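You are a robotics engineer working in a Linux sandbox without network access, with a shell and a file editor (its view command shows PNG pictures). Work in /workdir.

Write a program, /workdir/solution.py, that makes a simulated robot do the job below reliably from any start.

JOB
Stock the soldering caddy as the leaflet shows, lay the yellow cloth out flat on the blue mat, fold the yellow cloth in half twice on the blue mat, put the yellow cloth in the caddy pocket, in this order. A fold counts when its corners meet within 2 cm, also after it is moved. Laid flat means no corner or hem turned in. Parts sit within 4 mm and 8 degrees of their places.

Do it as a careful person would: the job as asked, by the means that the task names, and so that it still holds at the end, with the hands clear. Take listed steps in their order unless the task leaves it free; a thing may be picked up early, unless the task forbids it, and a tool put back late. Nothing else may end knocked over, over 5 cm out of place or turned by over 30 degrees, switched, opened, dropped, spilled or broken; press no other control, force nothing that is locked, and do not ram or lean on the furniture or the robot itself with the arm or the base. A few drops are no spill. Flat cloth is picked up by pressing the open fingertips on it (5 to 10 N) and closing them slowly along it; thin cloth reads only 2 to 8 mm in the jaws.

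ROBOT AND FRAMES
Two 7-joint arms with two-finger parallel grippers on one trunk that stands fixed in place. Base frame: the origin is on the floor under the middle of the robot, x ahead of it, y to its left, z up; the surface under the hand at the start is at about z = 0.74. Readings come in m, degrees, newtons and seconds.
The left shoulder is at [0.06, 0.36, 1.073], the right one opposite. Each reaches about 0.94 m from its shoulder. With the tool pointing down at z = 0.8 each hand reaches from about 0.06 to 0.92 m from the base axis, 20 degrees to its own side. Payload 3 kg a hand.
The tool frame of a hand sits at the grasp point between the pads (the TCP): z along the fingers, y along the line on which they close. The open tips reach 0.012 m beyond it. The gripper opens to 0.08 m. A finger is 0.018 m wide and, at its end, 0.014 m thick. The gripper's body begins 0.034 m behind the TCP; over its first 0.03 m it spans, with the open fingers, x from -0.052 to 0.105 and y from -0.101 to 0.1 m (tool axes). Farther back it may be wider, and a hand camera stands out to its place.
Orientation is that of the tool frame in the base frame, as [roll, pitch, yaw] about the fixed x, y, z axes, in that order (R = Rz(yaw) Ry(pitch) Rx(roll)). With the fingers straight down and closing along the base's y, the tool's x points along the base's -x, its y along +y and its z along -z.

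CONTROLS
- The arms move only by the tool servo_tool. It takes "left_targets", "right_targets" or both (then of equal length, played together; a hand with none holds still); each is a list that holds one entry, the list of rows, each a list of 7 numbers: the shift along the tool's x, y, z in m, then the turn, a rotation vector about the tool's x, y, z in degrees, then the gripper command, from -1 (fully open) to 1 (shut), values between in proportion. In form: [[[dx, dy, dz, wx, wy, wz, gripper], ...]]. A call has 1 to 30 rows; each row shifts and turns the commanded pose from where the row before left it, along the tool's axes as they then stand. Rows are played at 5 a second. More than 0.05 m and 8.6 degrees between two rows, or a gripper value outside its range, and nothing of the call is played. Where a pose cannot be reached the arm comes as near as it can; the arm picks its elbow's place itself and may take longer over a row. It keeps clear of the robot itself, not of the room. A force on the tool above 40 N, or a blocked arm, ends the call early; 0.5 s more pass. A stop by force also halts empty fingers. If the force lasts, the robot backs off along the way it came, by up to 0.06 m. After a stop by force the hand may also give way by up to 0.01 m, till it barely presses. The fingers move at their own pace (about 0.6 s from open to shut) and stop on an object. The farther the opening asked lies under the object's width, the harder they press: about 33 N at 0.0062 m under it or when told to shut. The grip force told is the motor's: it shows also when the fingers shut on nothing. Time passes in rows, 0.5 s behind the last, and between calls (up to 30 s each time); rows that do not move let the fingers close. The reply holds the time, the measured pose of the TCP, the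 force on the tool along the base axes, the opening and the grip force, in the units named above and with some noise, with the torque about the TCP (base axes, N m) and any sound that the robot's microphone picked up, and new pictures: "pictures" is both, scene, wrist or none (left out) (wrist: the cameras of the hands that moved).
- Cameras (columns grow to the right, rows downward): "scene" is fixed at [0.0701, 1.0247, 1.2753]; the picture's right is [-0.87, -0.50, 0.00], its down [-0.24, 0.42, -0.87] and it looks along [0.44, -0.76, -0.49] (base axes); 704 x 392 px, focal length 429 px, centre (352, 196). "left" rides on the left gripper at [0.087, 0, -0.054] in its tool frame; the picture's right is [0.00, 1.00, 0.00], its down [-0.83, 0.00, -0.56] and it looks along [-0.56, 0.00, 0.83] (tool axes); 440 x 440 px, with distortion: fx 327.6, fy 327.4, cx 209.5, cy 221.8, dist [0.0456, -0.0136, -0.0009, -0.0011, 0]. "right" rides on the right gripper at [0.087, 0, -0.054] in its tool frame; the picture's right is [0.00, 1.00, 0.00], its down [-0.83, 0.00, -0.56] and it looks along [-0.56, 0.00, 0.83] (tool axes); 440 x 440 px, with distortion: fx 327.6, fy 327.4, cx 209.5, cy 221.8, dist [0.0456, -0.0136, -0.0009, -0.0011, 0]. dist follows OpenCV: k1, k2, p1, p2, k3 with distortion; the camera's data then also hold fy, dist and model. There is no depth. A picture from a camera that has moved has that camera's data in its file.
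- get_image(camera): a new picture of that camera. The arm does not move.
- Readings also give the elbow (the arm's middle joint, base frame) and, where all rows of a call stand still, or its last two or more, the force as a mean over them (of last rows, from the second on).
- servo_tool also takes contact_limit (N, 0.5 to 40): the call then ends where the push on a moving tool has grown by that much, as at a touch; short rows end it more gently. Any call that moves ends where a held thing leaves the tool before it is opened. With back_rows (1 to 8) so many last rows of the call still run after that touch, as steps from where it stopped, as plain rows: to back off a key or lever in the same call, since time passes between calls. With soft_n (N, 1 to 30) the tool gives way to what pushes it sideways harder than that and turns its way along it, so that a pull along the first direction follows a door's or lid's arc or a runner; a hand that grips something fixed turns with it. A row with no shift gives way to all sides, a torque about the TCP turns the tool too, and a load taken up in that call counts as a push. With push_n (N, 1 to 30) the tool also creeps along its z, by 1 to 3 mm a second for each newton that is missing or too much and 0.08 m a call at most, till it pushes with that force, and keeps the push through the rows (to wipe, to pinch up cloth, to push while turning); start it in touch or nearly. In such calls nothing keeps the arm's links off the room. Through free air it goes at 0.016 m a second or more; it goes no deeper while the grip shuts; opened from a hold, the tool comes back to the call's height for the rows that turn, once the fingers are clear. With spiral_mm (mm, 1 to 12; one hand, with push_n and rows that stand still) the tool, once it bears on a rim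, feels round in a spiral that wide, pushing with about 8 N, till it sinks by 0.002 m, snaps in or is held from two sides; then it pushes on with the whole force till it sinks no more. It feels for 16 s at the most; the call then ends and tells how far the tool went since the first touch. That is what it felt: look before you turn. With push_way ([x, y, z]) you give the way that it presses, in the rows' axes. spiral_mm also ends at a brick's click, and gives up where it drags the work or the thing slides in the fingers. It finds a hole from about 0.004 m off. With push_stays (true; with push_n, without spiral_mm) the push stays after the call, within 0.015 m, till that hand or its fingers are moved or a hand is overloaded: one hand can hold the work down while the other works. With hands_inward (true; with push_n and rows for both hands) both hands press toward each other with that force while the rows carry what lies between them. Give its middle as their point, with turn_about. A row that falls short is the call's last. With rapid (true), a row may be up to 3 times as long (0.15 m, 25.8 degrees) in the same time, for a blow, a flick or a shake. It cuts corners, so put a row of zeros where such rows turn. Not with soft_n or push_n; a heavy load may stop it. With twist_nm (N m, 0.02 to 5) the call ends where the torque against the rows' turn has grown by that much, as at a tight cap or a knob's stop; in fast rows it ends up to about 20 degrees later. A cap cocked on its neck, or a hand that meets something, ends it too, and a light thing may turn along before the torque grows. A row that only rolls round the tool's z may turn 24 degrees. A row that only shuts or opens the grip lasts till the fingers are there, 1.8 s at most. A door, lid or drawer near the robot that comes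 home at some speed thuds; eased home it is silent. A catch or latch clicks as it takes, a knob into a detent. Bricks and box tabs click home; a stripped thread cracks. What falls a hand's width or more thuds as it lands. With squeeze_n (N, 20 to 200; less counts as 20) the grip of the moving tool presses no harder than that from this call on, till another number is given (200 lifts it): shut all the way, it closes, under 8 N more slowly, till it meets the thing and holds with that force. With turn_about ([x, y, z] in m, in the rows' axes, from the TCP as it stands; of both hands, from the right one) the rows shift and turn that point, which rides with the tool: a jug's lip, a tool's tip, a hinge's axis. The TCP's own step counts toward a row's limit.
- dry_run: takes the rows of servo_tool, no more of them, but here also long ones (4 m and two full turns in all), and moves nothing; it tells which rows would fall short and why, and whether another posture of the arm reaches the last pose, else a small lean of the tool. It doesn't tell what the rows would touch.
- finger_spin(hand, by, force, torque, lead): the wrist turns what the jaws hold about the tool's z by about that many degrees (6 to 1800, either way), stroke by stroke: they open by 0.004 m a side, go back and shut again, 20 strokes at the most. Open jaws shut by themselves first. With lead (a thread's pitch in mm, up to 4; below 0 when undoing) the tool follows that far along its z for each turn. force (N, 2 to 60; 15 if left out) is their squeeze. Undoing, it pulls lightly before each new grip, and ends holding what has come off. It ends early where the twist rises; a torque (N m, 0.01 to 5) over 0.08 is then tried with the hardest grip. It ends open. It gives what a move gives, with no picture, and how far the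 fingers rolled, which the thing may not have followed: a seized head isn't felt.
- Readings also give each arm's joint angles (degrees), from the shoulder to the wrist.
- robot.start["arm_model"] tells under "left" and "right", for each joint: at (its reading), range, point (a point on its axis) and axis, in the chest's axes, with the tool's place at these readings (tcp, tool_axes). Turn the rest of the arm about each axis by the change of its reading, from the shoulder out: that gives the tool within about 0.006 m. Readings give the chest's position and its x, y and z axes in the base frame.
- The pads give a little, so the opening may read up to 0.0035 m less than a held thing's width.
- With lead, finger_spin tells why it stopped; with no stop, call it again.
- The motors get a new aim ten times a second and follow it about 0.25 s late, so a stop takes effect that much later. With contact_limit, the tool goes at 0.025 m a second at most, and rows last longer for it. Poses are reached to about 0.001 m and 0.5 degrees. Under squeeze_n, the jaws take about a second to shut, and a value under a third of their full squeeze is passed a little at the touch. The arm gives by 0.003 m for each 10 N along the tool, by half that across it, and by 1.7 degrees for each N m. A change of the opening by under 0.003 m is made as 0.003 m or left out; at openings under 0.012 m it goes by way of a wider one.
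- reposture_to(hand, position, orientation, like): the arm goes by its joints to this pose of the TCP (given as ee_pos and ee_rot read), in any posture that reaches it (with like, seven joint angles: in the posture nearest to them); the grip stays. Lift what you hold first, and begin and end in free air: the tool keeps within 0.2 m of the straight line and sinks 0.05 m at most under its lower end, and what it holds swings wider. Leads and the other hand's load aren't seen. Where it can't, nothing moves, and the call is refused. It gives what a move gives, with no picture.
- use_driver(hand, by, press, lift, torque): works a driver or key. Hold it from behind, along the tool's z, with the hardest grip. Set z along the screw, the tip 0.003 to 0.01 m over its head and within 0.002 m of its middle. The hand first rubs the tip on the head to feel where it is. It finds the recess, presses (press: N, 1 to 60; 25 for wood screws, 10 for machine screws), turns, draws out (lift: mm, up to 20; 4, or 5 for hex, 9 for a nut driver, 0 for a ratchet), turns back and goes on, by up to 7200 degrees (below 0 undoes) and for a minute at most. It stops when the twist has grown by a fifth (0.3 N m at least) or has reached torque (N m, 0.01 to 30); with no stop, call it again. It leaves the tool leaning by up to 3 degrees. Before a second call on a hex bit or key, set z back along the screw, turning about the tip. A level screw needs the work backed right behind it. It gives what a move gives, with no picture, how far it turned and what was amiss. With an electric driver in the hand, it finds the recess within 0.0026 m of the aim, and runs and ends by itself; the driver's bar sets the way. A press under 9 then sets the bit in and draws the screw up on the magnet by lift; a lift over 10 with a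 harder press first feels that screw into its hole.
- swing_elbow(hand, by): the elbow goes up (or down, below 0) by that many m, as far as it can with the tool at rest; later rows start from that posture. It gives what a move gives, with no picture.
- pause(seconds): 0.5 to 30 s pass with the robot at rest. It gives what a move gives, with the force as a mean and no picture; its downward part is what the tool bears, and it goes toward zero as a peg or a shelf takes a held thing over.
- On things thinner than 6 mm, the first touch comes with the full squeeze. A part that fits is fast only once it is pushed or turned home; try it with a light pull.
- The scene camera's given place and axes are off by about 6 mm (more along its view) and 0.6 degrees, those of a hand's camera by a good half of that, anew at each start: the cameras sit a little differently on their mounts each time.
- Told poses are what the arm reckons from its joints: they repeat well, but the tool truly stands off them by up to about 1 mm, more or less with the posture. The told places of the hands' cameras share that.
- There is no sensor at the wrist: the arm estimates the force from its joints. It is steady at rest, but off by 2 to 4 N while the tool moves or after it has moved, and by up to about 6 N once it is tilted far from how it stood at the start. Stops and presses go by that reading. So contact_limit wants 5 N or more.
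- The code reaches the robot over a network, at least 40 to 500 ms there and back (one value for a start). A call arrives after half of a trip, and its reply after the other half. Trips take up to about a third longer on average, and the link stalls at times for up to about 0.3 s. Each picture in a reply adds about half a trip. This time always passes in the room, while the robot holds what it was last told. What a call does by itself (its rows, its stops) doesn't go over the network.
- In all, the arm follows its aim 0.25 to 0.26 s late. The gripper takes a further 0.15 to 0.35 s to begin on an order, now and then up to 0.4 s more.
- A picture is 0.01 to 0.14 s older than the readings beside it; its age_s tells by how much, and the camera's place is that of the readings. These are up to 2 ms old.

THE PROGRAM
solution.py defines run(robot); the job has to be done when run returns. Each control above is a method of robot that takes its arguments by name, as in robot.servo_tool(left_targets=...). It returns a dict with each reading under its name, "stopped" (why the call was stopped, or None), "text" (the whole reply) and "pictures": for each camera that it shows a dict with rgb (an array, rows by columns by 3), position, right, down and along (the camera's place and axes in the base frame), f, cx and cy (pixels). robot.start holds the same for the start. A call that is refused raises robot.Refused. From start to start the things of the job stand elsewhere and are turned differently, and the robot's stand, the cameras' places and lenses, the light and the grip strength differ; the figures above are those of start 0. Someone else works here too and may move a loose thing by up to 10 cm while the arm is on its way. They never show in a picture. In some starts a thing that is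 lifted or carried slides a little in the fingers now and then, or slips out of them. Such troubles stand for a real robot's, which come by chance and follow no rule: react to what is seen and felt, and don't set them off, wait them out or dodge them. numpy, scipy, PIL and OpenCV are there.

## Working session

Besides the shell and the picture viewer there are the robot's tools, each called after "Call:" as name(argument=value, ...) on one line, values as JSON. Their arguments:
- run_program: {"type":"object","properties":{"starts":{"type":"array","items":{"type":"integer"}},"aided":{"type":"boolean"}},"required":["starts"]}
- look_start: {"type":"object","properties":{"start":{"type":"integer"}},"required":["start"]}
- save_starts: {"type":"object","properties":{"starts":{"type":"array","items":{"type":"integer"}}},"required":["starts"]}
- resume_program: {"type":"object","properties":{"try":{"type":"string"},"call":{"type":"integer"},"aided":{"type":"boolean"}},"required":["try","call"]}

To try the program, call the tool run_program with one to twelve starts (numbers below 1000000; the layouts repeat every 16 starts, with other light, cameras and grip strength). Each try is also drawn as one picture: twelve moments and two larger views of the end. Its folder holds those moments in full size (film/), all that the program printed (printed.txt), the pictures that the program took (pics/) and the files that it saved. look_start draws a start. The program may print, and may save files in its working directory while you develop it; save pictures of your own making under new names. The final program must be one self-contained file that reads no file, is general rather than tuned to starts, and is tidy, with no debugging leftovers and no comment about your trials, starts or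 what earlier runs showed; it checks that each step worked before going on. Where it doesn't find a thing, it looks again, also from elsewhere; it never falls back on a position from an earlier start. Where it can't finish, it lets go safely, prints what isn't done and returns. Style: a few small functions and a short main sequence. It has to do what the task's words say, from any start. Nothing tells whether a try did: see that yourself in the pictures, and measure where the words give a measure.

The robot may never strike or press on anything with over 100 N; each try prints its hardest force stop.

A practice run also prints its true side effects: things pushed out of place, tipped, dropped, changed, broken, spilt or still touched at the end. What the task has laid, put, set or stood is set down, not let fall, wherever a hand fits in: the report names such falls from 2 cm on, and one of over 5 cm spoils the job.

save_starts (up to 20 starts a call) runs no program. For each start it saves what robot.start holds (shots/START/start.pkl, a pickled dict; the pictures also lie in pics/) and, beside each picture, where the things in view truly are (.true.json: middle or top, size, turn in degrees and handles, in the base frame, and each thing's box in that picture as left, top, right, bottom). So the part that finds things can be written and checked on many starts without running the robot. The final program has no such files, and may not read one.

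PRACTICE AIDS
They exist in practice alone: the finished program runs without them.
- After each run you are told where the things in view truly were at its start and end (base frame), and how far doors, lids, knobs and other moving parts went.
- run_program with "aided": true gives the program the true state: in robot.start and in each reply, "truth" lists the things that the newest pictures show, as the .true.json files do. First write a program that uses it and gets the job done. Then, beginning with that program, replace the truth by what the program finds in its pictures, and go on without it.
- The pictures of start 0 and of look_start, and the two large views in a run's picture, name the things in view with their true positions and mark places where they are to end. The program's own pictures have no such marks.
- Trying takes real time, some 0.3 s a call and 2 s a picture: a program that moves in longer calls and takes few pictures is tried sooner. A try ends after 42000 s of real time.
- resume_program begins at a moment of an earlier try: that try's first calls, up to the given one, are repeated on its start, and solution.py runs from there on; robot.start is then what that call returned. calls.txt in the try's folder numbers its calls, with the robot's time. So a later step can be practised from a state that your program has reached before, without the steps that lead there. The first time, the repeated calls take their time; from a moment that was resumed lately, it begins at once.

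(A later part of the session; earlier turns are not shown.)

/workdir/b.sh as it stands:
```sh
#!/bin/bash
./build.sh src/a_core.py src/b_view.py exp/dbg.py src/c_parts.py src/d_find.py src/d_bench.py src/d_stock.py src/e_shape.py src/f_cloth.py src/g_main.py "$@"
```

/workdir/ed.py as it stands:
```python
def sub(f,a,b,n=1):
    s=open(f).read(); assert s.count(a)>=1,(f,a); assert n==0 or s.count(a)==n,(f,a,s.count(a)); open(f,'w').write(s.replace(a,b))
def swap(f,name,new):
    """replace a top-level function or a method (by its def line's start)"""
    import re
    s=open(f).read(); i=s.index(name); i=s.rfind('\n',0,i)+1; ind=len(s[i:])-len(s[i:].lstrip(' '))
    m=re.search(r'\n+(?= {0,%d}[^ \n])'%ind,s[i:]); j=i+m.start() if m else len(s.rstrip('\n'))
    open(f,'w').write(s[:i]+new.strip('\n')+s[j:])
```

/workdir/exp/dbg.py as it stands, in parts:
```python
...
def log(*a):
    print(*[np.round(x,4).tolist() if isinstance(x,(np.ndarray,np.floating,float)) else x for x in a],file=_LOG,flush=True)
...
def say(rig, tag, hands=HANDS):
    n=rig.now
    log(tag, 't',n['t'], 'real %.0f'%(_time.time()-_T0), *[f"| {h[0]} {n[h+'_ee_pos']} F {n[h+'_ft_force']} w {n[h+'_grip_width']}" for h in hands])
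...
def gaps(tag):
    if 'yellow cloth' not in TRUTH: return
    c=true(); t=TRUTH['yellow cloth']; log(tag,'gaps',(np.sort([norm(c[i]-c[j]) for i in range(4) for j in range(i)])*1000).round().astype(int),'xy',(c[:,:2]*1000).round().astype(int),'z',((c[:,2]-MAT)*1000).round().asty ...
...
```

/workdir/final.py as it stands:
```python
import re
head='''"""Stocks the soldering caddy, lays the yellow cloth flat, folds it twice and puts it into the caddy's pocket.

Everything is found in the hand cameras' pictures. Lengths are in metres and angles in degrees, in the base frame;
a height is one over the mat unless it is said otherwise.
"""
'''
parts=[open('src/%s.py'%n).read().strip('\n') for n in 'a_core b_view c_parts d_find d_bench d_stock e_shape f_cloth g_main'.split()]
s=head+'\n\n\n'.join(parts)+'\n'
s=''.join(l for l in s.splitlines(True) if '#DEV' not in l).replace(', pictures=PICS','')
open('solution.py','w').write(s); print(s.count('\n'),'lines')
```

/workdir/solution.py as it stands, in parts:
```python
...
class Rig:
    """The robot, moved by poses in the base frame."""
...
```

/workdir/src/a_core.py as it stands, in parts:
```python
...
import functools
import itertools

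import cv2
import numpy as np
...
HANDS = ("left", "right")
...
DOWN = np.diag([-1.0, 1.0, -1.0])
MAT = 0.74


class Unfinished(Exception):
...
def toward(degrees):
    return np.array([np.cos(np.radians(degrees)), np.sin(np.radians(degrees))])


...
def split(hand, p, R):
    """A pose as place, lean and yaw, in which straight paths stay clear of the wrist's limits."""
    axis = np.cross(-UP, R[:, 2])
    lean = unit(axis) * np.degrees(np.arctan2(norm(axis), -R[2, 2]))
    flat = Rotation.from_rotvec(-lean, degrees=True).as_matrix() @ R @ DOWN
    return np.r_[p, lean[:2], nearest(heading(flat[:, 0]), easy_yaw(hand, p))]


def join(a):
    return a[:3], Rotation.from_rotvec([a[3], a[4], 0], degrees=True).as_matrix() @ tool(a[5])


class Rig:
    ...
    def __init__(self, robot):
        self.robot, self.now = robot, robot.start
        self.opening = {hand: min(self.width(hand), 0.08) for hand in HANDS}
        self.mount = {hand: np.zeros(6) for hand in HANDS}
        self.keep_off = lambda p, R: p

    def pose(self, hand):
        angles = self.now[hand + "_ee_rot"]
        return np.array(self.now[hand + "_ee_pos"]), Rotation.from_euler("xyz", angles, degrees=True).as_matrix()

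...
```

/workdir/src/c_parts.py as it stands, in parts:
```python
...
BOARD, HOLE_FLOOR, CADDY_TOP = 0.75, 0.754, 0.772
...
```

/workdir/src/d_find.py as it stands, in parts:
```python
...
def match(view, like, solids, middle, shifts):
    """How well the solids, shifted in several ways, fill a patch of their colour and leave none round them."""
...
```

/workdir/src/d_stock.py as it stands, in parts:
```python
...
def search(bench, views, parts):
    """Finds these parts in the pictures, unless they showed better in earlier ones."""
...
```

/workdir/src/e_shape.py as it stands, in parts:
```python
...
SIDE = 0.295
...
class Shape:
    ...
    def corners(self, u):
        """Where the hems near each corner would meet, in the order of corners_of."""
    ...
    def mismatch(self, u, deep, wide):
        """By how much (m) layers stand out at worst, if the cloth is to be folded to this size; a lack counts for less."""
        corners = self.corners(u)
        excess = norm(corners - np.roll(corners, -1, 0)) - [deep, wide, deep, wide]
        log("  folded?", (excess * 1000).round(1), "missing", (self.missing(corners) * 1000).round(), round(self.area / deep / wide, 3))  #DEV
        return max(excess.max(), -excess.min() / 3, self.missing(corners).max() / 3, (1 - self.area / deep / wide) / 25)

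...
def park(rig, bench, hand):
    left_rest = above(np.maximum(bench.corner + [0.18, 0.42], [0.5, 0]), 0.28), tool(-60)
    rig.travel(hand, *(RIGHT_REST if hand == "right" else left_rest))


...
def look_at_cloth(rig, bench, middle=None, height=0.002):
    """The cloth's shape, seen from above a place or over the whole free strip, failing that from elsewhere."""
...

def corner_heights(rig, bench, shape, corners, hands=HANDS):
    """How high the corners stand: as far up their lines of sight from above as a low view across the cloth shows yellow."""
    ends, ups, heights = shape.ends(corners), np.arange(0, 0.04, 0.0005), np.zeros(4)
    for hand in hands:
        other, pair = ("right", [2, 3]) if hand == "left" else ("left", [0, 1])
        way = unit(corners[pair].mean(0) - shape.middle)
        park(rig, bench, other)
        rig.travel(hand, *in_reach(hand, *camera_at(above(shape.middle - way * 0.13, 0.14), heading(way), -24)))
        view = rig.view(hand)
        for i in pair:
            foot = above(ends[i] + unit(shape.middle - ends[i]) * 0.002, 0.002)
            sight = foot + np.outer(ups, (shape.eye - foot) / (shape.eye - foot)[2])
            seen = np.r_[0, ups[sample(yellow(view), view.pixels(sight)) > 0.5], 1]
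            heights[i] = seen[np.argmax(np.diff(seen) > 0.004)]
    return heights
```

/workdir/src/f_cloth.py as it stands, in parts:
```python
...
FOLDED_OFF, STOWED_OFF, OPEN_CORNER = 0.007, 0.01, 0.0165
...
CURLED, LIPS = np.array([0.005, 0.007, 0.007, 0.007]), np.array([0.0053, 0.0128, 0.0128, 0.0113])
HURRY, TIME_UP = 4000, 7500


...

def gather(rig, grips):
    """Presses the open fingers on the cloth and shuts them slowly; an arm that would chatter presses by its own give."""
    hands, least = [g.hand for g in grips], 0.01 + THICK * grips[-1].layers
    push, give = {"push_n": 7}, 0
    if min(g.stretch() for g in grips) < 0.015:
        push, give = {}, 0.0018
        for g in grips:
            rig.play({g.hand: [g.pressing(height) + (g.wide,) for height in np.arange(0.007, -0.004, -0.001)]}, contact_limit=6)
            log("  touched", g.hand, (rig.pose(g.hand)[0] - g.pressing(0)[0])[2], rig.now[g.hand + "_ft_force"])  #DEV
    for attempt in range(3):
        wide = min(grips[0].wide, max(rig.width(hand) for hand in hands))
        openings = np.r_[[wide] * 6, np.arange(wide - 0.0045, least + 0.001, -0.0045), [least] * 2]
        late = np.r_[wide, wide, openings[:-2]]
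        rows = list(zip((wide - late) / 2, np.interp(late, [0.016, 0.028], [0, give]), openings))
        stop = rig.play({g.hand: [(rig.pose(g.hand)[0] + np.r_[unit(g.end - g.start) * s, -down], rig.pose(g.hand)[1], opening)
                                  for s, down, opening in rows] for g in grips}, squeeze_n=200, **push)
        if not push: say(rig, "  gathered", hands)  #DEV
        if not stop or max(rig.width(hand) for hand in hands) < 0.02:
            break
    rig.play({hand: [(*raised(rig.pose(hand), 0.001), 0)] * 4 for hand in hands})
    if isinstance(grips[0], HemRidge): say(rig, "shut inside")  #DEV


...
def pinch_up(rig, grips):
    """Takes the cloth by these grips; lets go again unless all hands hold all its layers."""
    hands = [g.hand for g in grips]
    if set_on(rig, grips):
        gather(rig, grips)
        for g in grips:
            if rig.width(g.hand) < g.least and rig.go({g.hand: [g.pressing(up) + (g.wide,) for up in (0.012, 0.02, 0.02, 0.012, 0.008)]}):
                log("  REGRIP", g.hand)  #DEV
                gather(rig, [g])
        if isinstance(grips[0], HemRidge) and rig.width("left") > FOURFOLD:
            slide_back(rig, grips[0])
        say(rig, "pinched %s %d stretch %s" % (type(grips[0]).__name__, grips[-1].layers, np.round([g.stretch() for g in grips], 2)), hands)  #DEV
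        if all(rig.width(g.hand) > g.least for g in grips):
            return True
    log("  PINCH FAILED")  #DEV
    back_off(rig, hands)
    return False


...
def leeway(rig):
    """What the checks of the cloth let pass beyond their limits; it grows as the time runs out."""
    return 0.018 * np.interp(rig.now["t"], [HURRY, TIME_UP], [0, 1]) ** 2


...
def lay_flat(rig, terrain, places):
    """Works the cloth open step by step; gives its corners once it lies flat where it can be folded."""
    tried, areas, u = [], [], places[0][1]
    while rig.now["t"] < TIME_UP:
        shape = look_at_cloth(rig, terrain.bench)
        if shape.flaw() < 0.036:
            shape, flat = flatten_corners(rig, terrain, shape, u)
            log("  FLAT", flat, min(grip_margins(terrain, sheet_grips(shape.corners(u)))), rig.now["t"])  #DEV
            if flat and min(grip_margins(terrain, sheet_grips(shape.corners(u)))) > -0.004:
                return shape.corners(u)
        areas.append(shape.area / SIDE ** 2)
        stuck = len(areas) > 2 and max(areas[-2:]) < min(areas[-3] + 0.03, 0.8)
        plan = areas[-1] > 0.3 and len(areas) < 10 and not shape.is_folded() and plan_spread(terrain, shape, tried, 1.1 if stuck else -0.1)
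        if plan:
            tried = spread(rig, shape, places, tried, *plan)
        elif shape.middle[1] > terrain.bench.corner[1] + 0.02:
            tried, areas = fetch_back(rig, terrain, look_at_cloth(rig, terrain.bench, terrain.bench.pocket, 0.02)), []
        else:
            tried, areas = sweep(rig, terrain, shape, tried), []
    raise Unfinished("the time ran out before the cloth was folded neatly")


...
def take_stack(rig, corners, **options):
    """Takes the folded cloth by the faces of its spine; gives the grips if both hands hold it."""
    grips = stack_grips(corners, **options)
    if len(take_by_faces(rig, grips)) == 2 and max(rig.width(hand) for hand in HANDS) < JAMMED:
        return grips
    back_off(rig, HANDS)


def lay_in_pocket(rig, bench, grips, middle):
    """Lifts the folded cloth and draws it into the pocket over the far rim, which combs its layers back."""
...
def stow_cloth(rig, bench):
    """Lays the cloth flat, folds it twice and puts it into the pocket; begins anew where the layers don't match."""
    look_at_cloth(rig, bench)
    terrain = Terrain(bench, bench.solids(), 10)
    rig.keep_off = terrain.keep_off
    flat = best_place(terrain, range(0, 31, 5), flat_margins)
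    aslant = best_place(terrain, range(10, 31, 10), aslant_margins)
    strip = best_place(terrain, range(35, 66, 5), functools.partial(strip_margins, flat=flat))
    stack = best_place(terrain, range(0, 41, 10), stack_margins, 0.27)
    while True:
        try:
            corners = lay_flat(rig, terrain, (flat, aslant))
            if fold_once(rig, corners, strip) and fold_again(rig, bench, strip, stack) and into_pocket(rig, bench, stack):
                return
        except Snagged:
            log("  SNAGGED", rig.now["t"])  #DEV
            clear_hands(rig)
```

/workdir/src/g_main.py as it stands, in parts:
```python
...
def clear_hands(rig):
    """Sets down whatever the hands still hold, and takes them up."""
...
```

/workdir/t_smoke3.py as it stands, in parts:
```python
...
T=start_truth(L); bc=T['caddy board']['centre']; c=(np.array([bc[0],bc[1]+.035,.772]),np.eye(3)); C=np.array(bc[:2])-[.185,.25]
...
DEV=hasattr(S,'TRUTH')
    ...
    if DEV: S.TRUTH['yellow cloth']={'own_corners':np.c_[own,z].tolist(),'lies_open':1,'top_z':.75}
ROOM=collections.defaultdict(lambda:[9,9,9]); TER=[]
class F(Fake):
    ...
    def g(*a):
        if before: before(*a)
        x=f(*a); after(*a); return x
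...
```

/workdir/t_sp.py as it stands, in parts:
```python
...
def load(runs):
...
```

```bash
cd /workdir && cut -c1-170 /tmp/b.txt | grep -n "corner\|FLAT\|FOLD"; cat runs/057_start903/printed.txt
```

```text
1:903 corner [ 0.3   -0.081] flat [ 0.515 -0.281] 10 margins [0.181 0.017 0.285 0.05  0.017] mount [-0.     0.001 -0.007 -0.007  0.002 -0.001]
64: 5186 1982   a0.981 f13 lack  0 short [ 7 18  5 14] h [3.  3.5 0.  0. ] off [  8 -10] ang -1 m [197  24 280  62   9] FLAT 
67: 5378 2051   a0.974 f11 lack  2 short [14 17 10 15] h [2.5 9.5 0.  7. ] off [11 10] ang 1 m [180  30 283  40  29] FLAT 
70: 5544 2113 * a0.982 f 8 lack -4 short [9 9 7 5] h [ 7.5  6.   0.  10.5] off [12 -4] ang -3 m [196  20 283  56  13] FLAT 
73: 5729 2179 * a0.997 f 9 lack -0 short [12 -1  3  6] h [0.  0.  0.  6.5] off [10  5] ang 2 m [180  33 289  44  25] FLAT 
75: 5863 2233 * a1.007 f 8 lack -4 short [ 6  6  3 -2] h [9.5 6.  0.  6.5] off [19  1] ang -0 m [192  34 289  48  17] FLAT 
77: 6004 2287 * a0.999 f10 lack -2 short [ 3  0  7 12] h [8.  0.  1.5 7.5] off [9 8] ang 3 m [177  33 289  40  27] FLAT 
79: 6129 2340 * a1.005 f 9 lack -3 short [ 9  4  3 -2] h [8.  6.5 0.  7. ] off [19  2] ang -0 m [191  34 289  48  19] FLAT 
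81: 6261 2397 * a0.995 f 9 lack -1 short [12  0  5  5] h [0.  0.  1.5 8. ] off [9 7] ang 2 m [178  32 289  42  27] FLAT 
83: 6401 2452 * a0.992 f 8 lack -4 short [ 6  7  7 -2] h [11.   7.   0.  12.5] off [ 82 -66] ang 22 m [268 124  92  49  31] FLAT 
84: 6461    FOLD
85: 6544    FOLD
86: 6865 2618 * a0.966 f 7 lack  1 short [ 3 -1 14 16] h [ 0.5  0.  10.   8. ] off [ -2 -14] ang -5 m [198   2 278  68   2] FLAT 
90: 7117 2721 * a0.990 f11 lack -2 short [ 6 19  6  5] h [14.   9.5  0.5  1. ] off [ 74 -43] ang 32 m [245 127  60  71  19] FLAT 
91: 7175    FOLD
92: 7245    FOLD
Not done: laying out, folding and stowing the cloth (the time ran out before the cloth was folded neatly).
```

```bash
cd /workdir && cat > t_dur.py <<'E'
import glob,re,numpy as np
def calls(d): return [(float(l.split()[1]),l.split()[3]) for l in open(d+'/calls.txt') if re.match(r'\d+ ',l)]
def show(d,t0,t1):
    c=calls(d); return ' '.join('%s%.1f'%({'servo_tool':'','get_image':'img','reposture_to':'rep'}.get(n,n),t-c[i-1][0]) for i,(t,n) in enumerate(c) if t0<t<=t1)
for f in sorted(glob.glob('runs/05[2-5]_start*/log.txt')):
    L=open(f,errors='ignore').read().split('\n'); d=f[:-8]; rg=[]; n=0
    for k,l in enumerate(L):
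        if 'REGRIP' in l: rg.append(l.split()[-1])
        if l.startswith('pinched'):
            t=float(re.search(r' t ([\d.]+)',l)[1])
            if l.startswith('pinched Ridge 1') and (rg or 'FAILED' in L[k+1] or (n==0 and d[-1]=='1')): n+=1; print(d[5:],rg,'FAILED' in L[k+1],show(d,t-32,t+.05),'|',show(d,t+.05,t+25))
            rg=[]
        if 'SNAGGED' in l:
            t=float(l.split()[-1]); print(d[5:],'SNAG',show(d,t-15,t+.05),'|',show(d,t+.05,t+20),[x[:110] for x in L[k-2:k]])
for t in (5186,5378,5544,5729,5863,6004,6129,6261,6401,6865,7117): print(t,show('runs/057_start903',t+5,t+70))
E
python3 t_dur.py
```

```text
052_start801 ['right'] False 4.5 4.1 img0.2 2.3 2.8 3.1 5.2 1.6 1.8 1.6 2.2 4.6 1.6 | 4.4 2.6 3.3 2.2 3.1 1.3 4.2 2.4 img0.3
052_start806 SNAG 4.2 1.4 4.8 2.1 1.6 1.2 0.9 0.8 0.8 | 7.6 1.4 1.1 1.0 1.6 2.0 1.5 ['  ENDED 1393.1 1 18 0.0421', '  ENDED 1393.9 1 17 0.022']
052_start806 SNAG 4.8 1.4 5.0 1.9 1.8 1.0 1.0 0.8 0.8 | 7.6 0.9 1.0 1.2 2.4 1.3 0.8 3.3 ['  ENDED 1773.2 1 19 0.0218', '  ENDED 1774.0 1 18 0.0478']
052_start807 SNAG 3.1 4.5 2.1 2.7 1.6 1.2 1.0 | 4.3 1.9 1.2 1.1 1.0 1.1 1.0 1.1 3.8 ['  ENDED 2075.4 1 20 0.0259', '  ENDED 2076.4 1 20 0.0206']
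052_start811 [] False 3.1 rep1.8 3.4 0.8 img0.1 3.5 3.6 img0.1 1.7 3.1 3.0 6.6 1.4 | 4.2 2.0 2.6 1.2 2.7 0.9 4.5 2.9 img0.1 3.1
052_start813 SNAG 2.0 5.2 2.4 1.6 1.1 1.0 0.9 1.2 | 7.6 1.5 1.0 1.0 3.0 1.3 0.8 3.4 ['  ENDED 502.8 1 18 0.0499', '  ENDED 504.0 1 17 0.0226']
052_start813 SNAG 3.6 3.2 4.3 1.4 1.5 0.9 1.6 0.8 | 3.4 1.6 2.4 1.6 3.4 4.6 img0.1 ['  ENDED 2520.2 1 17 0.0146', '  ENDED 2521.0 1 16 0.025']
053_start821 [] False 3.9 rep2.7 4.2 1.7 img0.3 3.7 3.6 img0.2 1.7 2.5 2.4 5.5 1.5 | 4.7 1.8 2.5 1.6 3.0 1.3 4.6 3.0 img0.2
053_start826 SNAG 4.0 2.1 1.8 5.5 0.8 1.1 0.8 | 3.2 1.5 1.6 0.8 3.9 1.5 rep4.0 ['  ENDED 335.4 1 3 0.0113', '  ENDED 336.2 1 2 0.0436']
053_start831 [] False rep1.7 img0.2 3.7 rep2.6 4.1 img0.1 4.6 3.8 img0.2 1.5 2.3 2.3 3.9 1.4 | 4.6 1.7 2.7 1.5 3.1 1.1 3.8 3.0 img0.3 2.8
054_start843 ['right'] False 4.2 1.6 4.1 img0.1 2.3 3.2 2.9 4.9 1.4 1.6 4.4 1.4 | 4.3 1.9 2.4 1.3 3.0 1.0 4.4 2.2 img0.1 3.7
054_start847 [] True 3.5 rep2.6 4.0 1.6 img0.1 3.5 3.7 img0.1 2.1 3.0 3.0 4.4 1.5 | 1.8 1.3
055_start851 [] False 3.8 3.7 img0.1 2.7 3.3 img0.1 3.6 0.9 3.7 img0.1 1.5 2.5 2.3 3.8 1.5 | 4.5 2.1 2.5 1.4 3.0 1.0 3.9 3.7 img0.2
055_start861 ['right'] False 4.1 img0.2 4.3 4.5 img0.2 1.4 3.3 3.1 3.9 1.5 1.8 4.2 1.9 | 4.5 2.2 3.4 1.5 2.9 1.2 3.8 2.8 img0.2
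5186 3.4 img0.2 3.9 1.8 4.6 img0.3 2.3 3.4 3.2 5.2 1.7 1.8 4.4 6.4 2.0 1.0 3.6 4.3 img0.3 1.4 1.0 1.8 img0.4 2.9 3.4 img0.3
5378 4.2 img0.3 4.7 4.6 img0.3 2.4 3.2 3.2 4.8 1.7 1.8 3.8 2.0 2.0 1.0 4.3 4.3 img0.3 2.0 1.0 1.8 img0.3 3.9 3.6 img0.3
5544 rep2.1 3.4 img0.3 3.8 4.6 img0.3 2.8 2.7 2.5 5.8 1.6 1.9 4.8 6.5 2.0 1.0 4.2 4.2 rep2.0 img0.3 2.0 1.0 2.6 img0.3 3.6
5729 rep2.7 3.4 1.1 img0.4 3.8 4.0 img0.3 1.6 3.3 3.2 5.2 2.2 1.8 3.8 2.0 2.1 1.0 4.2 4.2 rep2.1 img0.4 1.9 1.0 1.8 img0.4 3.5 rep2.8
5863 rep2.1 4.2 img0.2 4.5 4.6 img0.3 2.4 3.6 3.2 10.3 2.1 1.9 7.2 6.4 2.0 1.0 3.4 4.2 rep2.0 img0.3
6004 rep2.6 3.5 img0.3 3.8 1.0 4.0 img0.3 2.1 2.6 2.4 5.2 1.6 1.9 4.0 1.8 2.2 1.0 4.2 4.5 rep1.8 img0.3 2.0 1.0 2.1 img0.5 3.8 rep2.6
6129 rep2.0 3.6 img0.3 3.8 rep1.7 3.9 1.0 img0.3 2.3 2.6 3.2 4.6 1.7 1.8 4.0 2.1 2.0 1.0 3.4 4.3 img0.3 1.2 1.0 1.8 rep2.0 img0.3 3.6 rep2.7 3.6
6261 rep2.8 3.5 img0.3 3.7 1.1 4.0 img0.3 1.6 2.5 2.4 3.8 2.1 1.8 9.3 6.4 2.0 1.0 3.4 4.4 rep1.9 img0.4 1.2 1.0 2.6 img0.2
6401 rep1.9 3.9 1.1 img0.3 4.2 rep1.7 4.4 img0.3 1.9 2.9 2.4 4.8 1.7 5.0 2.1 3.0 1.6 3.1 1.1 4.7 1.8 2.6 img0.4 3.6 4.2 1.7
6865 3.6 img0.3 4.0 3.8 img0.3 2.4 3.4 3.2 4.0 1.6 1.8 4.1 2.0 1.9 1.1 3.4 4.3 img0.2 1.3 1.2 1.8 img0.3 3.0 3.6 1.0 img0.3 3.8 3.6 img0.4
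7117 3.6 img0.3 4.2 1.1 5.6 img0.3 1.9 3.6 1.7 2.5 4.3 1.6 5.2 2.4 2.8 1.4 3.1 1.1 4.0 2.8 img0.3 3.6 1.8 3.4 2.0
```

```bash
cd /workdir && cat > t_bias.py <<'E'
import glob,re,numpy as np
for f in sorted(glob.glob('runs/05[3-5]_start*/log.txt')):
    B={'l':[],'r':[]}; T=[]
    for l in open(f,errors='ignore'):
        if l.startswith('lip grip 1'):
            for h,F,w in re.findall(r'\| ([lr]) \[.*?\] F (\[.*?\]) w ([\d.e-]+)',l): B[h].append(eval(F)[2])
        if l.startswith('tightened'):
            for h,F in re.findall(r'\| ([lr]) \[.*?\] F (\[.*?\])',l):
                if h=='r': T.append(eval(F)[2])
    q=lambda a: np.round(np.percentile(a,[0,50,100]),1).tolist() if a else None
    print(f[5:8]+'_'+f[14:17],'lip l',q(B['l']),'r',q(B['r']),'| hanging r',q(T))
E
python3 t_bias.py; python3 - <<'E'
import glob,re,numpy as np
rows=[]
for f in sorted(glob.glob('/workdir/runs/05[4-5]_start*/log.txt')):
    L=open(f,errors='ignore').read().split('\n'); mode='push'; rg=False; first=None
    for k,l in enumerate(L):
        if l.startswith('  touched') and not rg: mode='give'
        if 'REGRIP' in l: rg=True
        if l.startswith('pinched'):
            rows.append((' '.join(l.split()[1:3]),mode,rg,'FAILED' in L[k+1])); mode='push'; rg=False
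import collections
for k,v in sorted(collections.Counter(rows).items()): print(k,v)
E
```

```text
053_816 lip l [-0.2, 1.0, 1.9] r [-1.6, -0.2, 3.4] | hanging r [-1.7, -0.7, 0.3]
053_817 lip l [-0.5, 0.2, 1.5] r [0.3, 0.8, 1.3] | hanging r [-0.6, 0.7, 1.5]
053_818 lip l [-1.7, -0.3, 6.9] r [-0.4, 0.3, 2.6] | hanging r [-0.8, 0.1, 0.7]
053_820 lip l [-1.2, -0.8, 0.3] r [0.3, 0.9, 1.4] | hanging r [-1.1, -0.1, 0.8]
053_821 lip l [0.2, 0.8, 1.7] r [2.1, 2.4, 2.8] | hanging r [-1.9, -0.2, 1.1]
053_822 lip l [-0.6, -0.4, 3.9] r [0.5, 1.5, 2.5] | hanging r [-0.7, 0.7, 2.0]
053_824 lip l [1.8, 2.3, 2.7] r [0.8, 1.0, 3.2] | hanging r [-1.2, 0.4, 1.1]
053_825 lip l [-0.6, 0.4, 2.5] r [0.8, 1.0, 2.1] | hanging r [-0.6, 0.6, 2.4]
053_826 lip l [1.0, 2.2, 5.2] r [-1.4, 0.0, 3.9] | hanging r [-1.3, -0.6, 0.4]
053_827 lip l [-1.2, -0.1, 3.0] r [-1.0, 0.9, 7.0] | hanging r [-1.9, -0.6, 0.8]
053_828 lip l [0.5, 1.0, 1.4] r [-0.2, 0.7, 0.9] | hanging r [-1.2, 0.3, 0.9]
053_831 lip l [1.2, 2.0, 2.1] r [-2.5, -1.1, 1.4] | hanging r [-3.1, -1.8, -0.3]
054_833 lip l [-0.8, 0.8, 2.2] r [-0.5, 0.3, 2.1] | hanging r [-1.6, -0.8, 0.9]
054_835 lip l [-0.8, 0.0, 0.4] r [-0.3, 0.3, 2.0] | hanging r [-1.6, 0.1, 2.2]
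054_836 lip l [-1.2, -0.9, 0.8] r [0.6, 2.1, 2.8] | hanging r [-0.5, 0.5, 1.2]
054_837 lip l [0.6, 1.2, 2.1] r [-0.8, -0.2, 1.2] | hanging r [-1.2, -0.4, 0.8]
054_839 lip l [-0.5, 0.4, 3.3] r [-2.1, -1.9, 0.1] | hanging r [-1.8, -1.2, -0.4]
054_841 lip l [1.6, 3.6, 6.5] r [-0.9, 0.3, 1.6] | hanging r [-1.2, 0.9, 1.4]
054_842 lip l [0.7, 1.0, 1.3] r [0.4, 1.0, 2.0] | hanging r [-0.7, 0.3, 1.1]
054_843 lip l [-1.2, 1.0, 2.5] r [-0.2, 0.4, 1.3] | hanging r [-0.2, 0.6, 1.5]
054_844 lip l [-1.2, -0.8, -0.6] r [0.5, 1.2, 1.8] | hanging r [-0.8, 0.8, 1.4]
054_845 lip l [0.6, 0.8, 0.8] r [0.5, 2.0, 2.0] | hanging r [-1.0, 0.0, 1.2]
054_846 lip l [-0.6, 0.5, 0.8] r [0.8, 1.8, 2.0] | hanging r [-0.1, 1.0, 1.9]
054_847 lip l [0.0, 0.3, 0.5] r [0.2, 0.6, 0.6] | hanging r [-2.2, -0.3, 2.0]
055_848 lip l [-1.0, -0.6, 0.3] r [-1.4, -0.6, 2.6] | hanging r [-1.7, -1.0, -0.2]
055_849 lip l [-1.1, -0.7, 2.1] r [-0.8, 0.5, 2.3] | hanging r [-1.2, -0.6, 1.0]
055_850 lip l [-0.5, 0.6, 4.5] r [-0.4, 2.3, 3.8] | hanging r [0.4, 1.7, 2.4]
055_851 lip l [-1.0, 0.2, 4.5] r [-1.4, 0.0, 1.2] | hanging r [-2.5, -1.4, 0.2]
055_852 lip l [0.2, 3.7, 5.7] r [0.8, 1.5, 1.9] | hanging r [-1.2, 0.4, 1.3]
055_853 lip l [-2.5, -0.8, -0.3] r [0.2, 0.5, 2.0] | hanging r [-1.2, -0.5, 0.7]
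055_854 lip l [-1.0, 0.4, 2.1] r [-0.3, 0.4, 1.4] | hanging r [-0.3, 0.3, 1.1]
055_855 lip l [1.4, 1.6, 6.3] r [-2.1, -1.0, 0.0] | hanging r [-2.4, -1.2, 0.2]
055_857 lip l [1.4, 1.8, 4.8] r [-1.0, -0.8, 3.0] | hanging r [-2.4, -0.9, 0.1]
055_859 lip l [0.6, 1.1, 1.9] r [1.1, 1.6, 2.7] | hanging r [-0.7, 0.6, 1.9]
055_861 lip l [-2.0, -0.2, 1.7] r [0.5, 1.0, 3.0] | hanging r [-0.8, 0.2, 1.2]
055_862 lip l [-1.4, -1.2, -0.6] r [-1.4, -0.6, 0.7] | hanging r [-2.2, -1.0, -0.6]
('HemRidge 2', 'push', False, False) 19
('HemRidge 2', 'push', False, True) 7
('HemRidge 2', 'push', True, False) 1
('Pinch 1', 'give', False, False) 72
('Pinch 1', 'give', True, True) 3
('Pinch 1', 'push', False, False) 254
('Pinch 1', 'push', False, True) 1
('Pinch 1', 'push', True, False) 3
('Pinch 1', 'push', True, True) 8
('Ridge 1', 'push', False, False) 26
('Ridge 1', 'push', False, True) 1
('Ridge 1', 'push', True, False) 2
('Ridge 2', 'push', False, False) 6
('Ridge 2', 'push', True, False) 4
('Ridge 4', 'push', False, False) 12
```

```bash
cd /workdir && grep -ah "^  FLAT" runs/05[3-5]_start*/log.txt | awk '{k=$2" "($3<-0.004?"bad":"ok"); c[k]++; if($2=="True" && $3<-0.004) print $0} END{for(k in c) print k,c[k]}'; cat ed.py; cat exp/e32.py
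```

```text
  FLAT True -0.0224 1101.5
  FLAT True -0.010999999940395355 283.0
  FLAT True -0.0296 1009.6
  FLAT True -0.0099 549.6
  FLAT True -0.010999999940395355 314.2
False ok 117
True bad 5
False bad 11
True ok 49
def sub(f,a,b,n=1):
    s=open(f).read(); assert s.count(a)>=1,(f,a); assert n==0 or s.count(a)==n,(f,a,s.count(a)); open(f,'w').write(s.replace(a,b))
def swap(f,name,new):
    """replace a top-level function or a method (by its def line's start)"""
    import re
    s=open(f).read(); i=s.index(name); i=s.rfind('\n',0,i)+1; ind=len(s[i:])-len(s[i:].lstrip(' '))
    m=re.search(r'\n+(?= {0,%d}[^ \n])'%ind,s[i:]); j=i+m.start() if m else len(s.rstrip('\n'))
    open(f,'w').write(s[:i]+new.strip('\n')+s[j:])
PICS='none'; T_END=1500; WALL=2700; STOCK=0
_pocket=into_pocket
def into_pocket(rig,bench,place):
    ok=_pocket(rig,bench,place); log('RESULT',ok,rig.now['t'])
    if ok and (rig.now['t']>T_END-400 or _time.time()-_T0>WALL-700): return True
    return False
```

```bash
cd /workdir && for f in a_core e_shape f_cloth; do cp src/$f.py src/${f}_057.py; done && cat > /tmp/e.py <<'E'
from ed import *
a,e,f='src/a_core.py','src/e_shape.py','src/f_cloth.py'
sub(a,"import itertools\n","import itertools\nimport time\n")
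sub(a,"MAT = 0.74\n","MAT = 0.74\nROBOT_TIME, REAL_TIME = 14000, 38000\n")
sub(a,"self.robot, self.now = robot, robot.start\n","self.robot, self.now, self.began = robot, robot.start, time.monotonic()\n")
sub(a,'''    def pose(self, hand):
        angles''','''    def time_used(self):
        """The share of the time for the job that is gone, by the robot's clock or by the real one."""
        return max(self.now["t"] / ROBOT_TIME, (time.monotonic() - self.began) / REAL_TIME)

    def pose(self, hand):
        angles''')
sub(e,"def corner_heights(rig, bench, shape, corners, hands=HANDS):","def corner_heights(rig, bench, shape, corners, hands=HANDS, floor=0.0):")
sub(e,"way * 0.13, 0.14)","way * 0.13, floor + 0.14)")
sub(e,"* 0.002, 0.002)\n","* 0.002, floor + 0.002)\n")
sub(f,"HURRY, TIME_UP = 4000, 7500\n","")
sub(f,'np.interp(rig.now["t"], [HURRY, TIME_UP], [0, 1]) ** 2','np.interp(rig.time_used(), [0.55, 1], [0, 1]) ** 2')
sub(f,'while rig.now["t"] < TIME_UP:','while rig.time_used() < 1:')
sub(f,"def gather(rig, grips):","def gather(rig, grips, force=7):")
sub(f,'push, give = {"push_n": 7}, 0','push, give = {"push_n": force}, 0')
sub(f,'''                log("  REGRIP", g.hand)  #DEV
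                gather(rig, [g])
''','''                idle_reading = np.clip(-g.R[:, 2] @ rig.now[g.hand + "_ft_force"], 0, 5)
                log("  REGRIP", g.hand, idle_reading, rig.now[g.hand + "_ft_force"])  #DEV
                gather(rig, [g], 8 + float(idle_reading))
''')
swap(f,"def into_pocket",'''
def is_neat(rig, bench, shape, u, most, floor=0.0):
    """Whether no layer of the twice folded cloth stands out by more than so much, and its open corner lies down."""
    if shape.mismatch(u, SIDE / 2, SIDE / 2) > most + leeway(rig):
        return False
    height = corner_heights(rig, bench, shape, shape.corners(u), ["right"], floor)[1]
    log("  OPEN CORNER", height, floor, rig.now["t"])  #DEV
    return height <= OPEN_CORNER + leeway(rig)


def into_pocket(rig, bench, place):
    """Puts the cloth into the pocket if it is folded neatly; tells whether it lies there as neatly."""
    for attempt in range(3):
        shape = look_at_cloth(rig, bench, place[0], 0.005)
        gaps("TWICE")  #DEV
        if not is_neat(rig, bench, shape, place[1], FOLDED_OFF):
            return False
        grips = take_stack(rig, shape.corners(place[1]), clear=0.002 - 0.002 * attempt)
        if grips:
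            gaps("stack")  #DEV
            lay_in_pocket(rig, bench, grips, shape.middle)
            shape = look_at_cloth(rig, bench, bench.pocket, HOLE_FLOOR - MAT + 0.005)
            gaps("POCKET")  #DEV
            log("  inside", abs(shape.ring - bench.pocket).max())  #DEV
            inside = abs(shape.ring - bench.pocket).max() < 0.108
            return inside and is_neat(rig, bench, shape, toward(0), STOWED_OFF, HOLE_FLOOR - MAT)
    return False
''')
sub(f,'''into_pocket(rig, bench, stack):
                return
        except Snagged:
            log("  SNAGGED", rig.now["t"])  #DEV
            clear_hands(rig)''','''into_pocket(rig, bench, stack):
                break
        except Snagged:
            log("  SNAGGED", rig.now["t"])  #DEV
            clear_hands(rig)
    park(rig, bench, "right")
    if leeway(rig) > 0.002:
        print("Perhaps not done: for lack of time the cloth was checked loosely; its corners may be over 2 cm apart.")''')
E
PYTHONPATH=. python3 /tmp/e.py && python3 final.py && python3 lint.py && (python3 t_smoke3.py 641 & python3 t_smoke3.py 645; wait); ls v/free.pkl && python3 -c "
import pickle; print(sorted(pickle.load(open('/workdir/v/free.pkl','rb'))))"; grep -n "HOLE_FLOOR\b.*=" src/c_parts.py
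```

```text
2003 lines
unused globals []
unused methods []
unused attrs set()
twice []
long []
dev ['log(', 'log('] False
641 418 1156.6 {'look_at_cloth': [34, 60, 12], 'sweep': [25, 312, 144], 'spread': [13, 142, 17], 'corner_heights': [168, 127, 15], 'uncurl': [7, 147, 54], 'pinch_up': [12, 78, 109], 'drape': [22, 86, 5], 'take_stack': [70, 60, 124], 'lay_in_pocket': [3, 60, 40], 'fetch_back': [25, 136, 32]}
v/free.pkl
[640, 641, 642, 643, 644, 646, 648, 650, 651, 652, 653, 655]
3:BOARD, HOLE_FLOOR, CADDY_TOP = 0.75, 0.754, 0.772
Traceback (most recent call last):
  File "/workdir/t_smoke3.py", line 4, in <module>
    ST=int(sys.argv[1]); L=ST%16; rng=np.random.default_rng(ST); FREE=pickle.load(open('v/free.pkl','rb'))[ST]
                                                                      ~~~~~~~~~~~~~~~~~~~~~~~~~~~~~~~~~~~~^^^^
KeyError: 645
```

```bash
cd /workdir && time (for s in 640 642 643 644 646 648 650 651 652 653 655; do echo $s; done | xargs -P2 -n1 python3 t_smoke3.py 2>&1 | cut -c1-260)
```

```text
642 251 660.3 {'look_at_cloth': [65, 60, 7], 'sweep': [25, 304, 118], 'spread': [57, 142, 10], 'corner_heights': [162, 145, 12], 'uncurl': [8, 149, 47], 'pinch_up': [65, 78, 93], 'drape': [12, 86, 6], 'take_stack': [86, 60, 146], 'lay_in_pocket': [3, 60, 23], 
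640 258 704.4 {'look_at_cloth': [70, 61, 9], 'sweep': [33, 311, 187], 'spread': [42, 134, 4], 'corner_heights': [169, 122, 13], 'uncurl': [23, 126, 4], 'pinch_up': [57, 78, 47], 'drape': [40, 78, 4], 'take_stack': [64, 61, 68], 'lay_in_pocket': [3, 60, 58], 'f
643 243 648.3 {'look_at_cloth': [34, 59, 7], 'sweep': [1, 197, 8], 'spread': [44, 124, 9], 'corner_heights': [162, 99, 58], 'uncurl': [23, 118, 39], 'pinch_up': [22, 78, 60], 'drape': [12, 86, 4], 'take_stack': [100, 50, 107], 'lay_in_pocket': [3, 58, 51], 'fe
644 259 708.7 {'look_at_cloth': [0, 45, 8], 'sweep': [1, 213, 6], 'spread': [-6, 81, 8], 'corner_heights': [135, 68, 56], 'uncurl': [7, 109, 24], 'pinch_up': [28, 78, 81], 'drape': [-6, 86, 4], 'take_stack': [58, 52, 106], 'lay_in_pocket': [3, 54, 7], 'fetch_b
646 390 1067.2 {'look_at_cloth': [89, 61, 10], 'sweep': [25, 312, 160], 'spread': [29, 125, 3], 'corner_heights': [164, 113, 52], 'uncurl': [30, 118, 4], 'pinch_up': [30, 78, 33], 'drape': [12, 74, 5], 'take_stack': [86, 61, 52], 'lay_in_pocket': [3, 60, 43], 
648 295 814.1 {'look_at_cloth': [2, 52, 5], 'sweep': [1, 213, 6], 'spread': [-1, 121, 5], 'corner_heights': [127, 68, 56], 'uncurl': [10, 112, 15], 'pinch_up': [24, 78, 104], 'drape': [-6, 86, 4], 'take_stack': [58, 60, 84], 'lay_in_pocket': [3, 56, 7], 'fetch
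650 208 533.0 {'look_at_cloth': [89, 61, 12], 'sweep': [1, 196, 4], 'spread': [61, 122, 4], 'corner_heights': [153, 106, 69], 'uncurl': [18, 112, 10], 'pinch_up': [30, 78, 38], 'drape': [12, 78, 5], 'take_stack': [86, 61, 57], 'lay_in_pocket': [3, 60, 31], 'fe
651 325 905.7 {'look_at_cloth': [82, 61, 11], 'sweep': [25, 312, 156], 'spread': [6, 142, 7], 'corner_heights': [146, 116, 19], 'uncurl': [1, 145, 10], 'pinch_up': [60, 78, 103], 'drape': [28, 86, 4], 'take_stack': [66, 61, 88], 'lay_in_pocket': [3, 60, 62], '
653 296 775.0 {'look_at_cloth': [89, 60, 5], 'sweep': [27, 312, 155], 'spread': [37, 136, 7], 'corner_heights': [182, 111, 21], 'uncurl': [39, 131, 7], 'pinch_up': [61, 78, 66], 'drape': [10, 86, 4], 'take_stack': [107, 60, 72], 'lay_in_pocket': [3, 59, 70], '
652 518 1447.2 {'look_at_cloth': [30, 59, 7], 'sweep': [1, 197, 8], 'spread': [22, 123, 9], 'corner_heights': [172, 99, 58], 'uncurl': [23, 115, 7], 'pinch_up': [22, 78, 60], 'drape': [8, 86, 4], 'take_stack': [100, 50, 107], 'lay_in_pocket': [3, 58, 51], 'fet
655 289 793.1 {'look_at_cloth': [20, 57, 5], 'sweep': [1, 176, 5], 'spread': [-2, 141, 6], 'corner_heights': [133, 74, 92], 'uncurl': [0, 135, 9], 'pinch_up': [26, 78, 66], 'drape': [21, 86, 4], 'take_stack': [100, 50, 103], 'lay_in_pocket': [3, 58, 16], 'fetc
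real	0m55.869s
user	1m36.785s
sys	0m1.976s
```

```bash
cd /workdir && sed -e 's/^                ROOM\[who\[-1\]\]=.*/&\n                if now[0]<-.0005: h=min(P,key=lambda h:TER[0].room_for_hand(S.raised(P[h],.003),op[h])); HIT[tuple(f[3] for f in inspect.stack()[1:7] if f[3] not in ("play","servo_tool")),h].append(np.r_[S.split(h,*P[h]),op[h],now[0]])/' -e 's/^ROOM=collections/HIT=collections.defaultdict(list); ROOM=collections/' t_smoke3.py > t_smoke4.py && cat >> t_smoke4.py <<'E'
np.set_printoptions(precision=3,suppress=True,linewidth=200)
print('leaflet',{k:v for k,v in T['caddy leaflet'].items() if k!='box'},'corner',C)
for k,v in HIT.items(): print(k,len(v)); print(np.array(v)[[0,len(v)//2,-1]])
E
(python3 t_smoke4.py 644 > /tmp/a.txt & python3 t_smoke4.py 648 > /tmp/b.txt; wait); tail -n +2 /tmp/a.txt; tail -n +2 /tmp/b.txt; python3 t_smoke4.py 655 | tail -n +2
```

```text
leaflet {'name': 'caddy leaflet', 'centre': [0.751, 0.06, 0.873], 'size': [0.42, 0.193, 0.265], 'yaw': -98.0, 'tilt': 0, 'foot_top_z': [0.74, 1.005]} corner [ 0.25 -0.03]
(('gather', 'pinch_up', 'spread', 'g', 'lay_flat'), 'left') 26
[[  0.532  -0.099   0.751   0.      2.    -90.      0.053  -0.001]
 [  0.532  -0.099   0.751   0.      2.    -90.      0.053  -0.001]
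 [  0.521  -0.099   0.751   0.      2.    -90.      0.022  -0.001]]
(('let_go', 'drape', 'g', 'fold_once', 'stow_cloth'), 'right') 10
[[ 0.454 -0.414  0.767 19.939 -9.298 65.     0.033 -0.006]
 [ 0.454 -0.414  0.767 19.939 -9.298 65.     0.033 -0.006]
 [ 0.465 -0.419  0.767 19.939 -9.298 65.     0.045 -0.006]]
leaflet {'name': 'caddy leaflet', 'centre': [0.758, 0.181, 0.873], 'size': [0.42, 0.193, 0.265], 'yaw': -86.0, 'tilt': 0, 'foot_top_z': [0.74, 1.005]} corner [ 0.25 -0.08]
(('gather', 'pinch_up', 'spread', 'g', 'lay_flat'), 'left') 26
[[  0.532  -0.149   0.751   0.      2.    -90.      0.053  -0.001]
 [  0.532  -0.149   0.751   0.      2.    -90.      0.053  -0.001]
 [  0.521  -0.149   0.751   0.      2.    -90.      0.022  -0.001]]
(('move', 'go', 'come_over', 'set_on', 'pinch_up'), 'left') 1
[[  0.642  -0.001   0.905  -0.246   1.985 -82.944   0.053  -0.002]
 [  0.642  -0.001   0.905  -0.246   1.985 -82.944   0.053  -0.002]
 [  0.642  -0.001   0.905  -0.246   1.985 -82.944   0.053  -0.002]]Traceback (most recent call last):
  File "/workdir/t_smoke4.py", line 70, in <module>
    print('leaflet',{k:v for k,v in T['caddy leaflet'].items() if k!='box'},'corner',C)
                                    ~^^^^^^^^^^^^^^^^^
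KeyError: 'caddy leaflet'
```

```bash
cd /workdir && cp solution.py final_v3.py && CUT=$(date -d '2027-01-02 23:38:00' +%s) && cat > exp/e33.py <<E
PICS='none'; CUT=$CUT
def _guarded(f,late):
    def g(*a,**k):
        if CUT+late<_time.time()<CUT+3600: log('CUT',a[0].now['t']); raise RuntimeError('cut off by my own practice timer')
        return f(*a,**k)
    return g
Rig.view=_guarded(Rig.view,0); Rig.play=_guarded(Rig.play,150)
_stow=stow_cloth
def stow_cloth(rig,bench):
    say(rig,'STOCKED',[]); _stow(rig,bench); say(rig,'DONE',[])
E
./b.sh exp/e33.py && python3 t_smoke3.py 650 | head -1 | cut -c1-80; python3 -c "import time; print(($CUT-time.time())/60)"
```

```text
2110 solution.py
650 208 533.0 {'look_at_cloth': [89, 61, 12], 'sweep': [1, 196, 4], 'spread': [6
83.14646054506302
```

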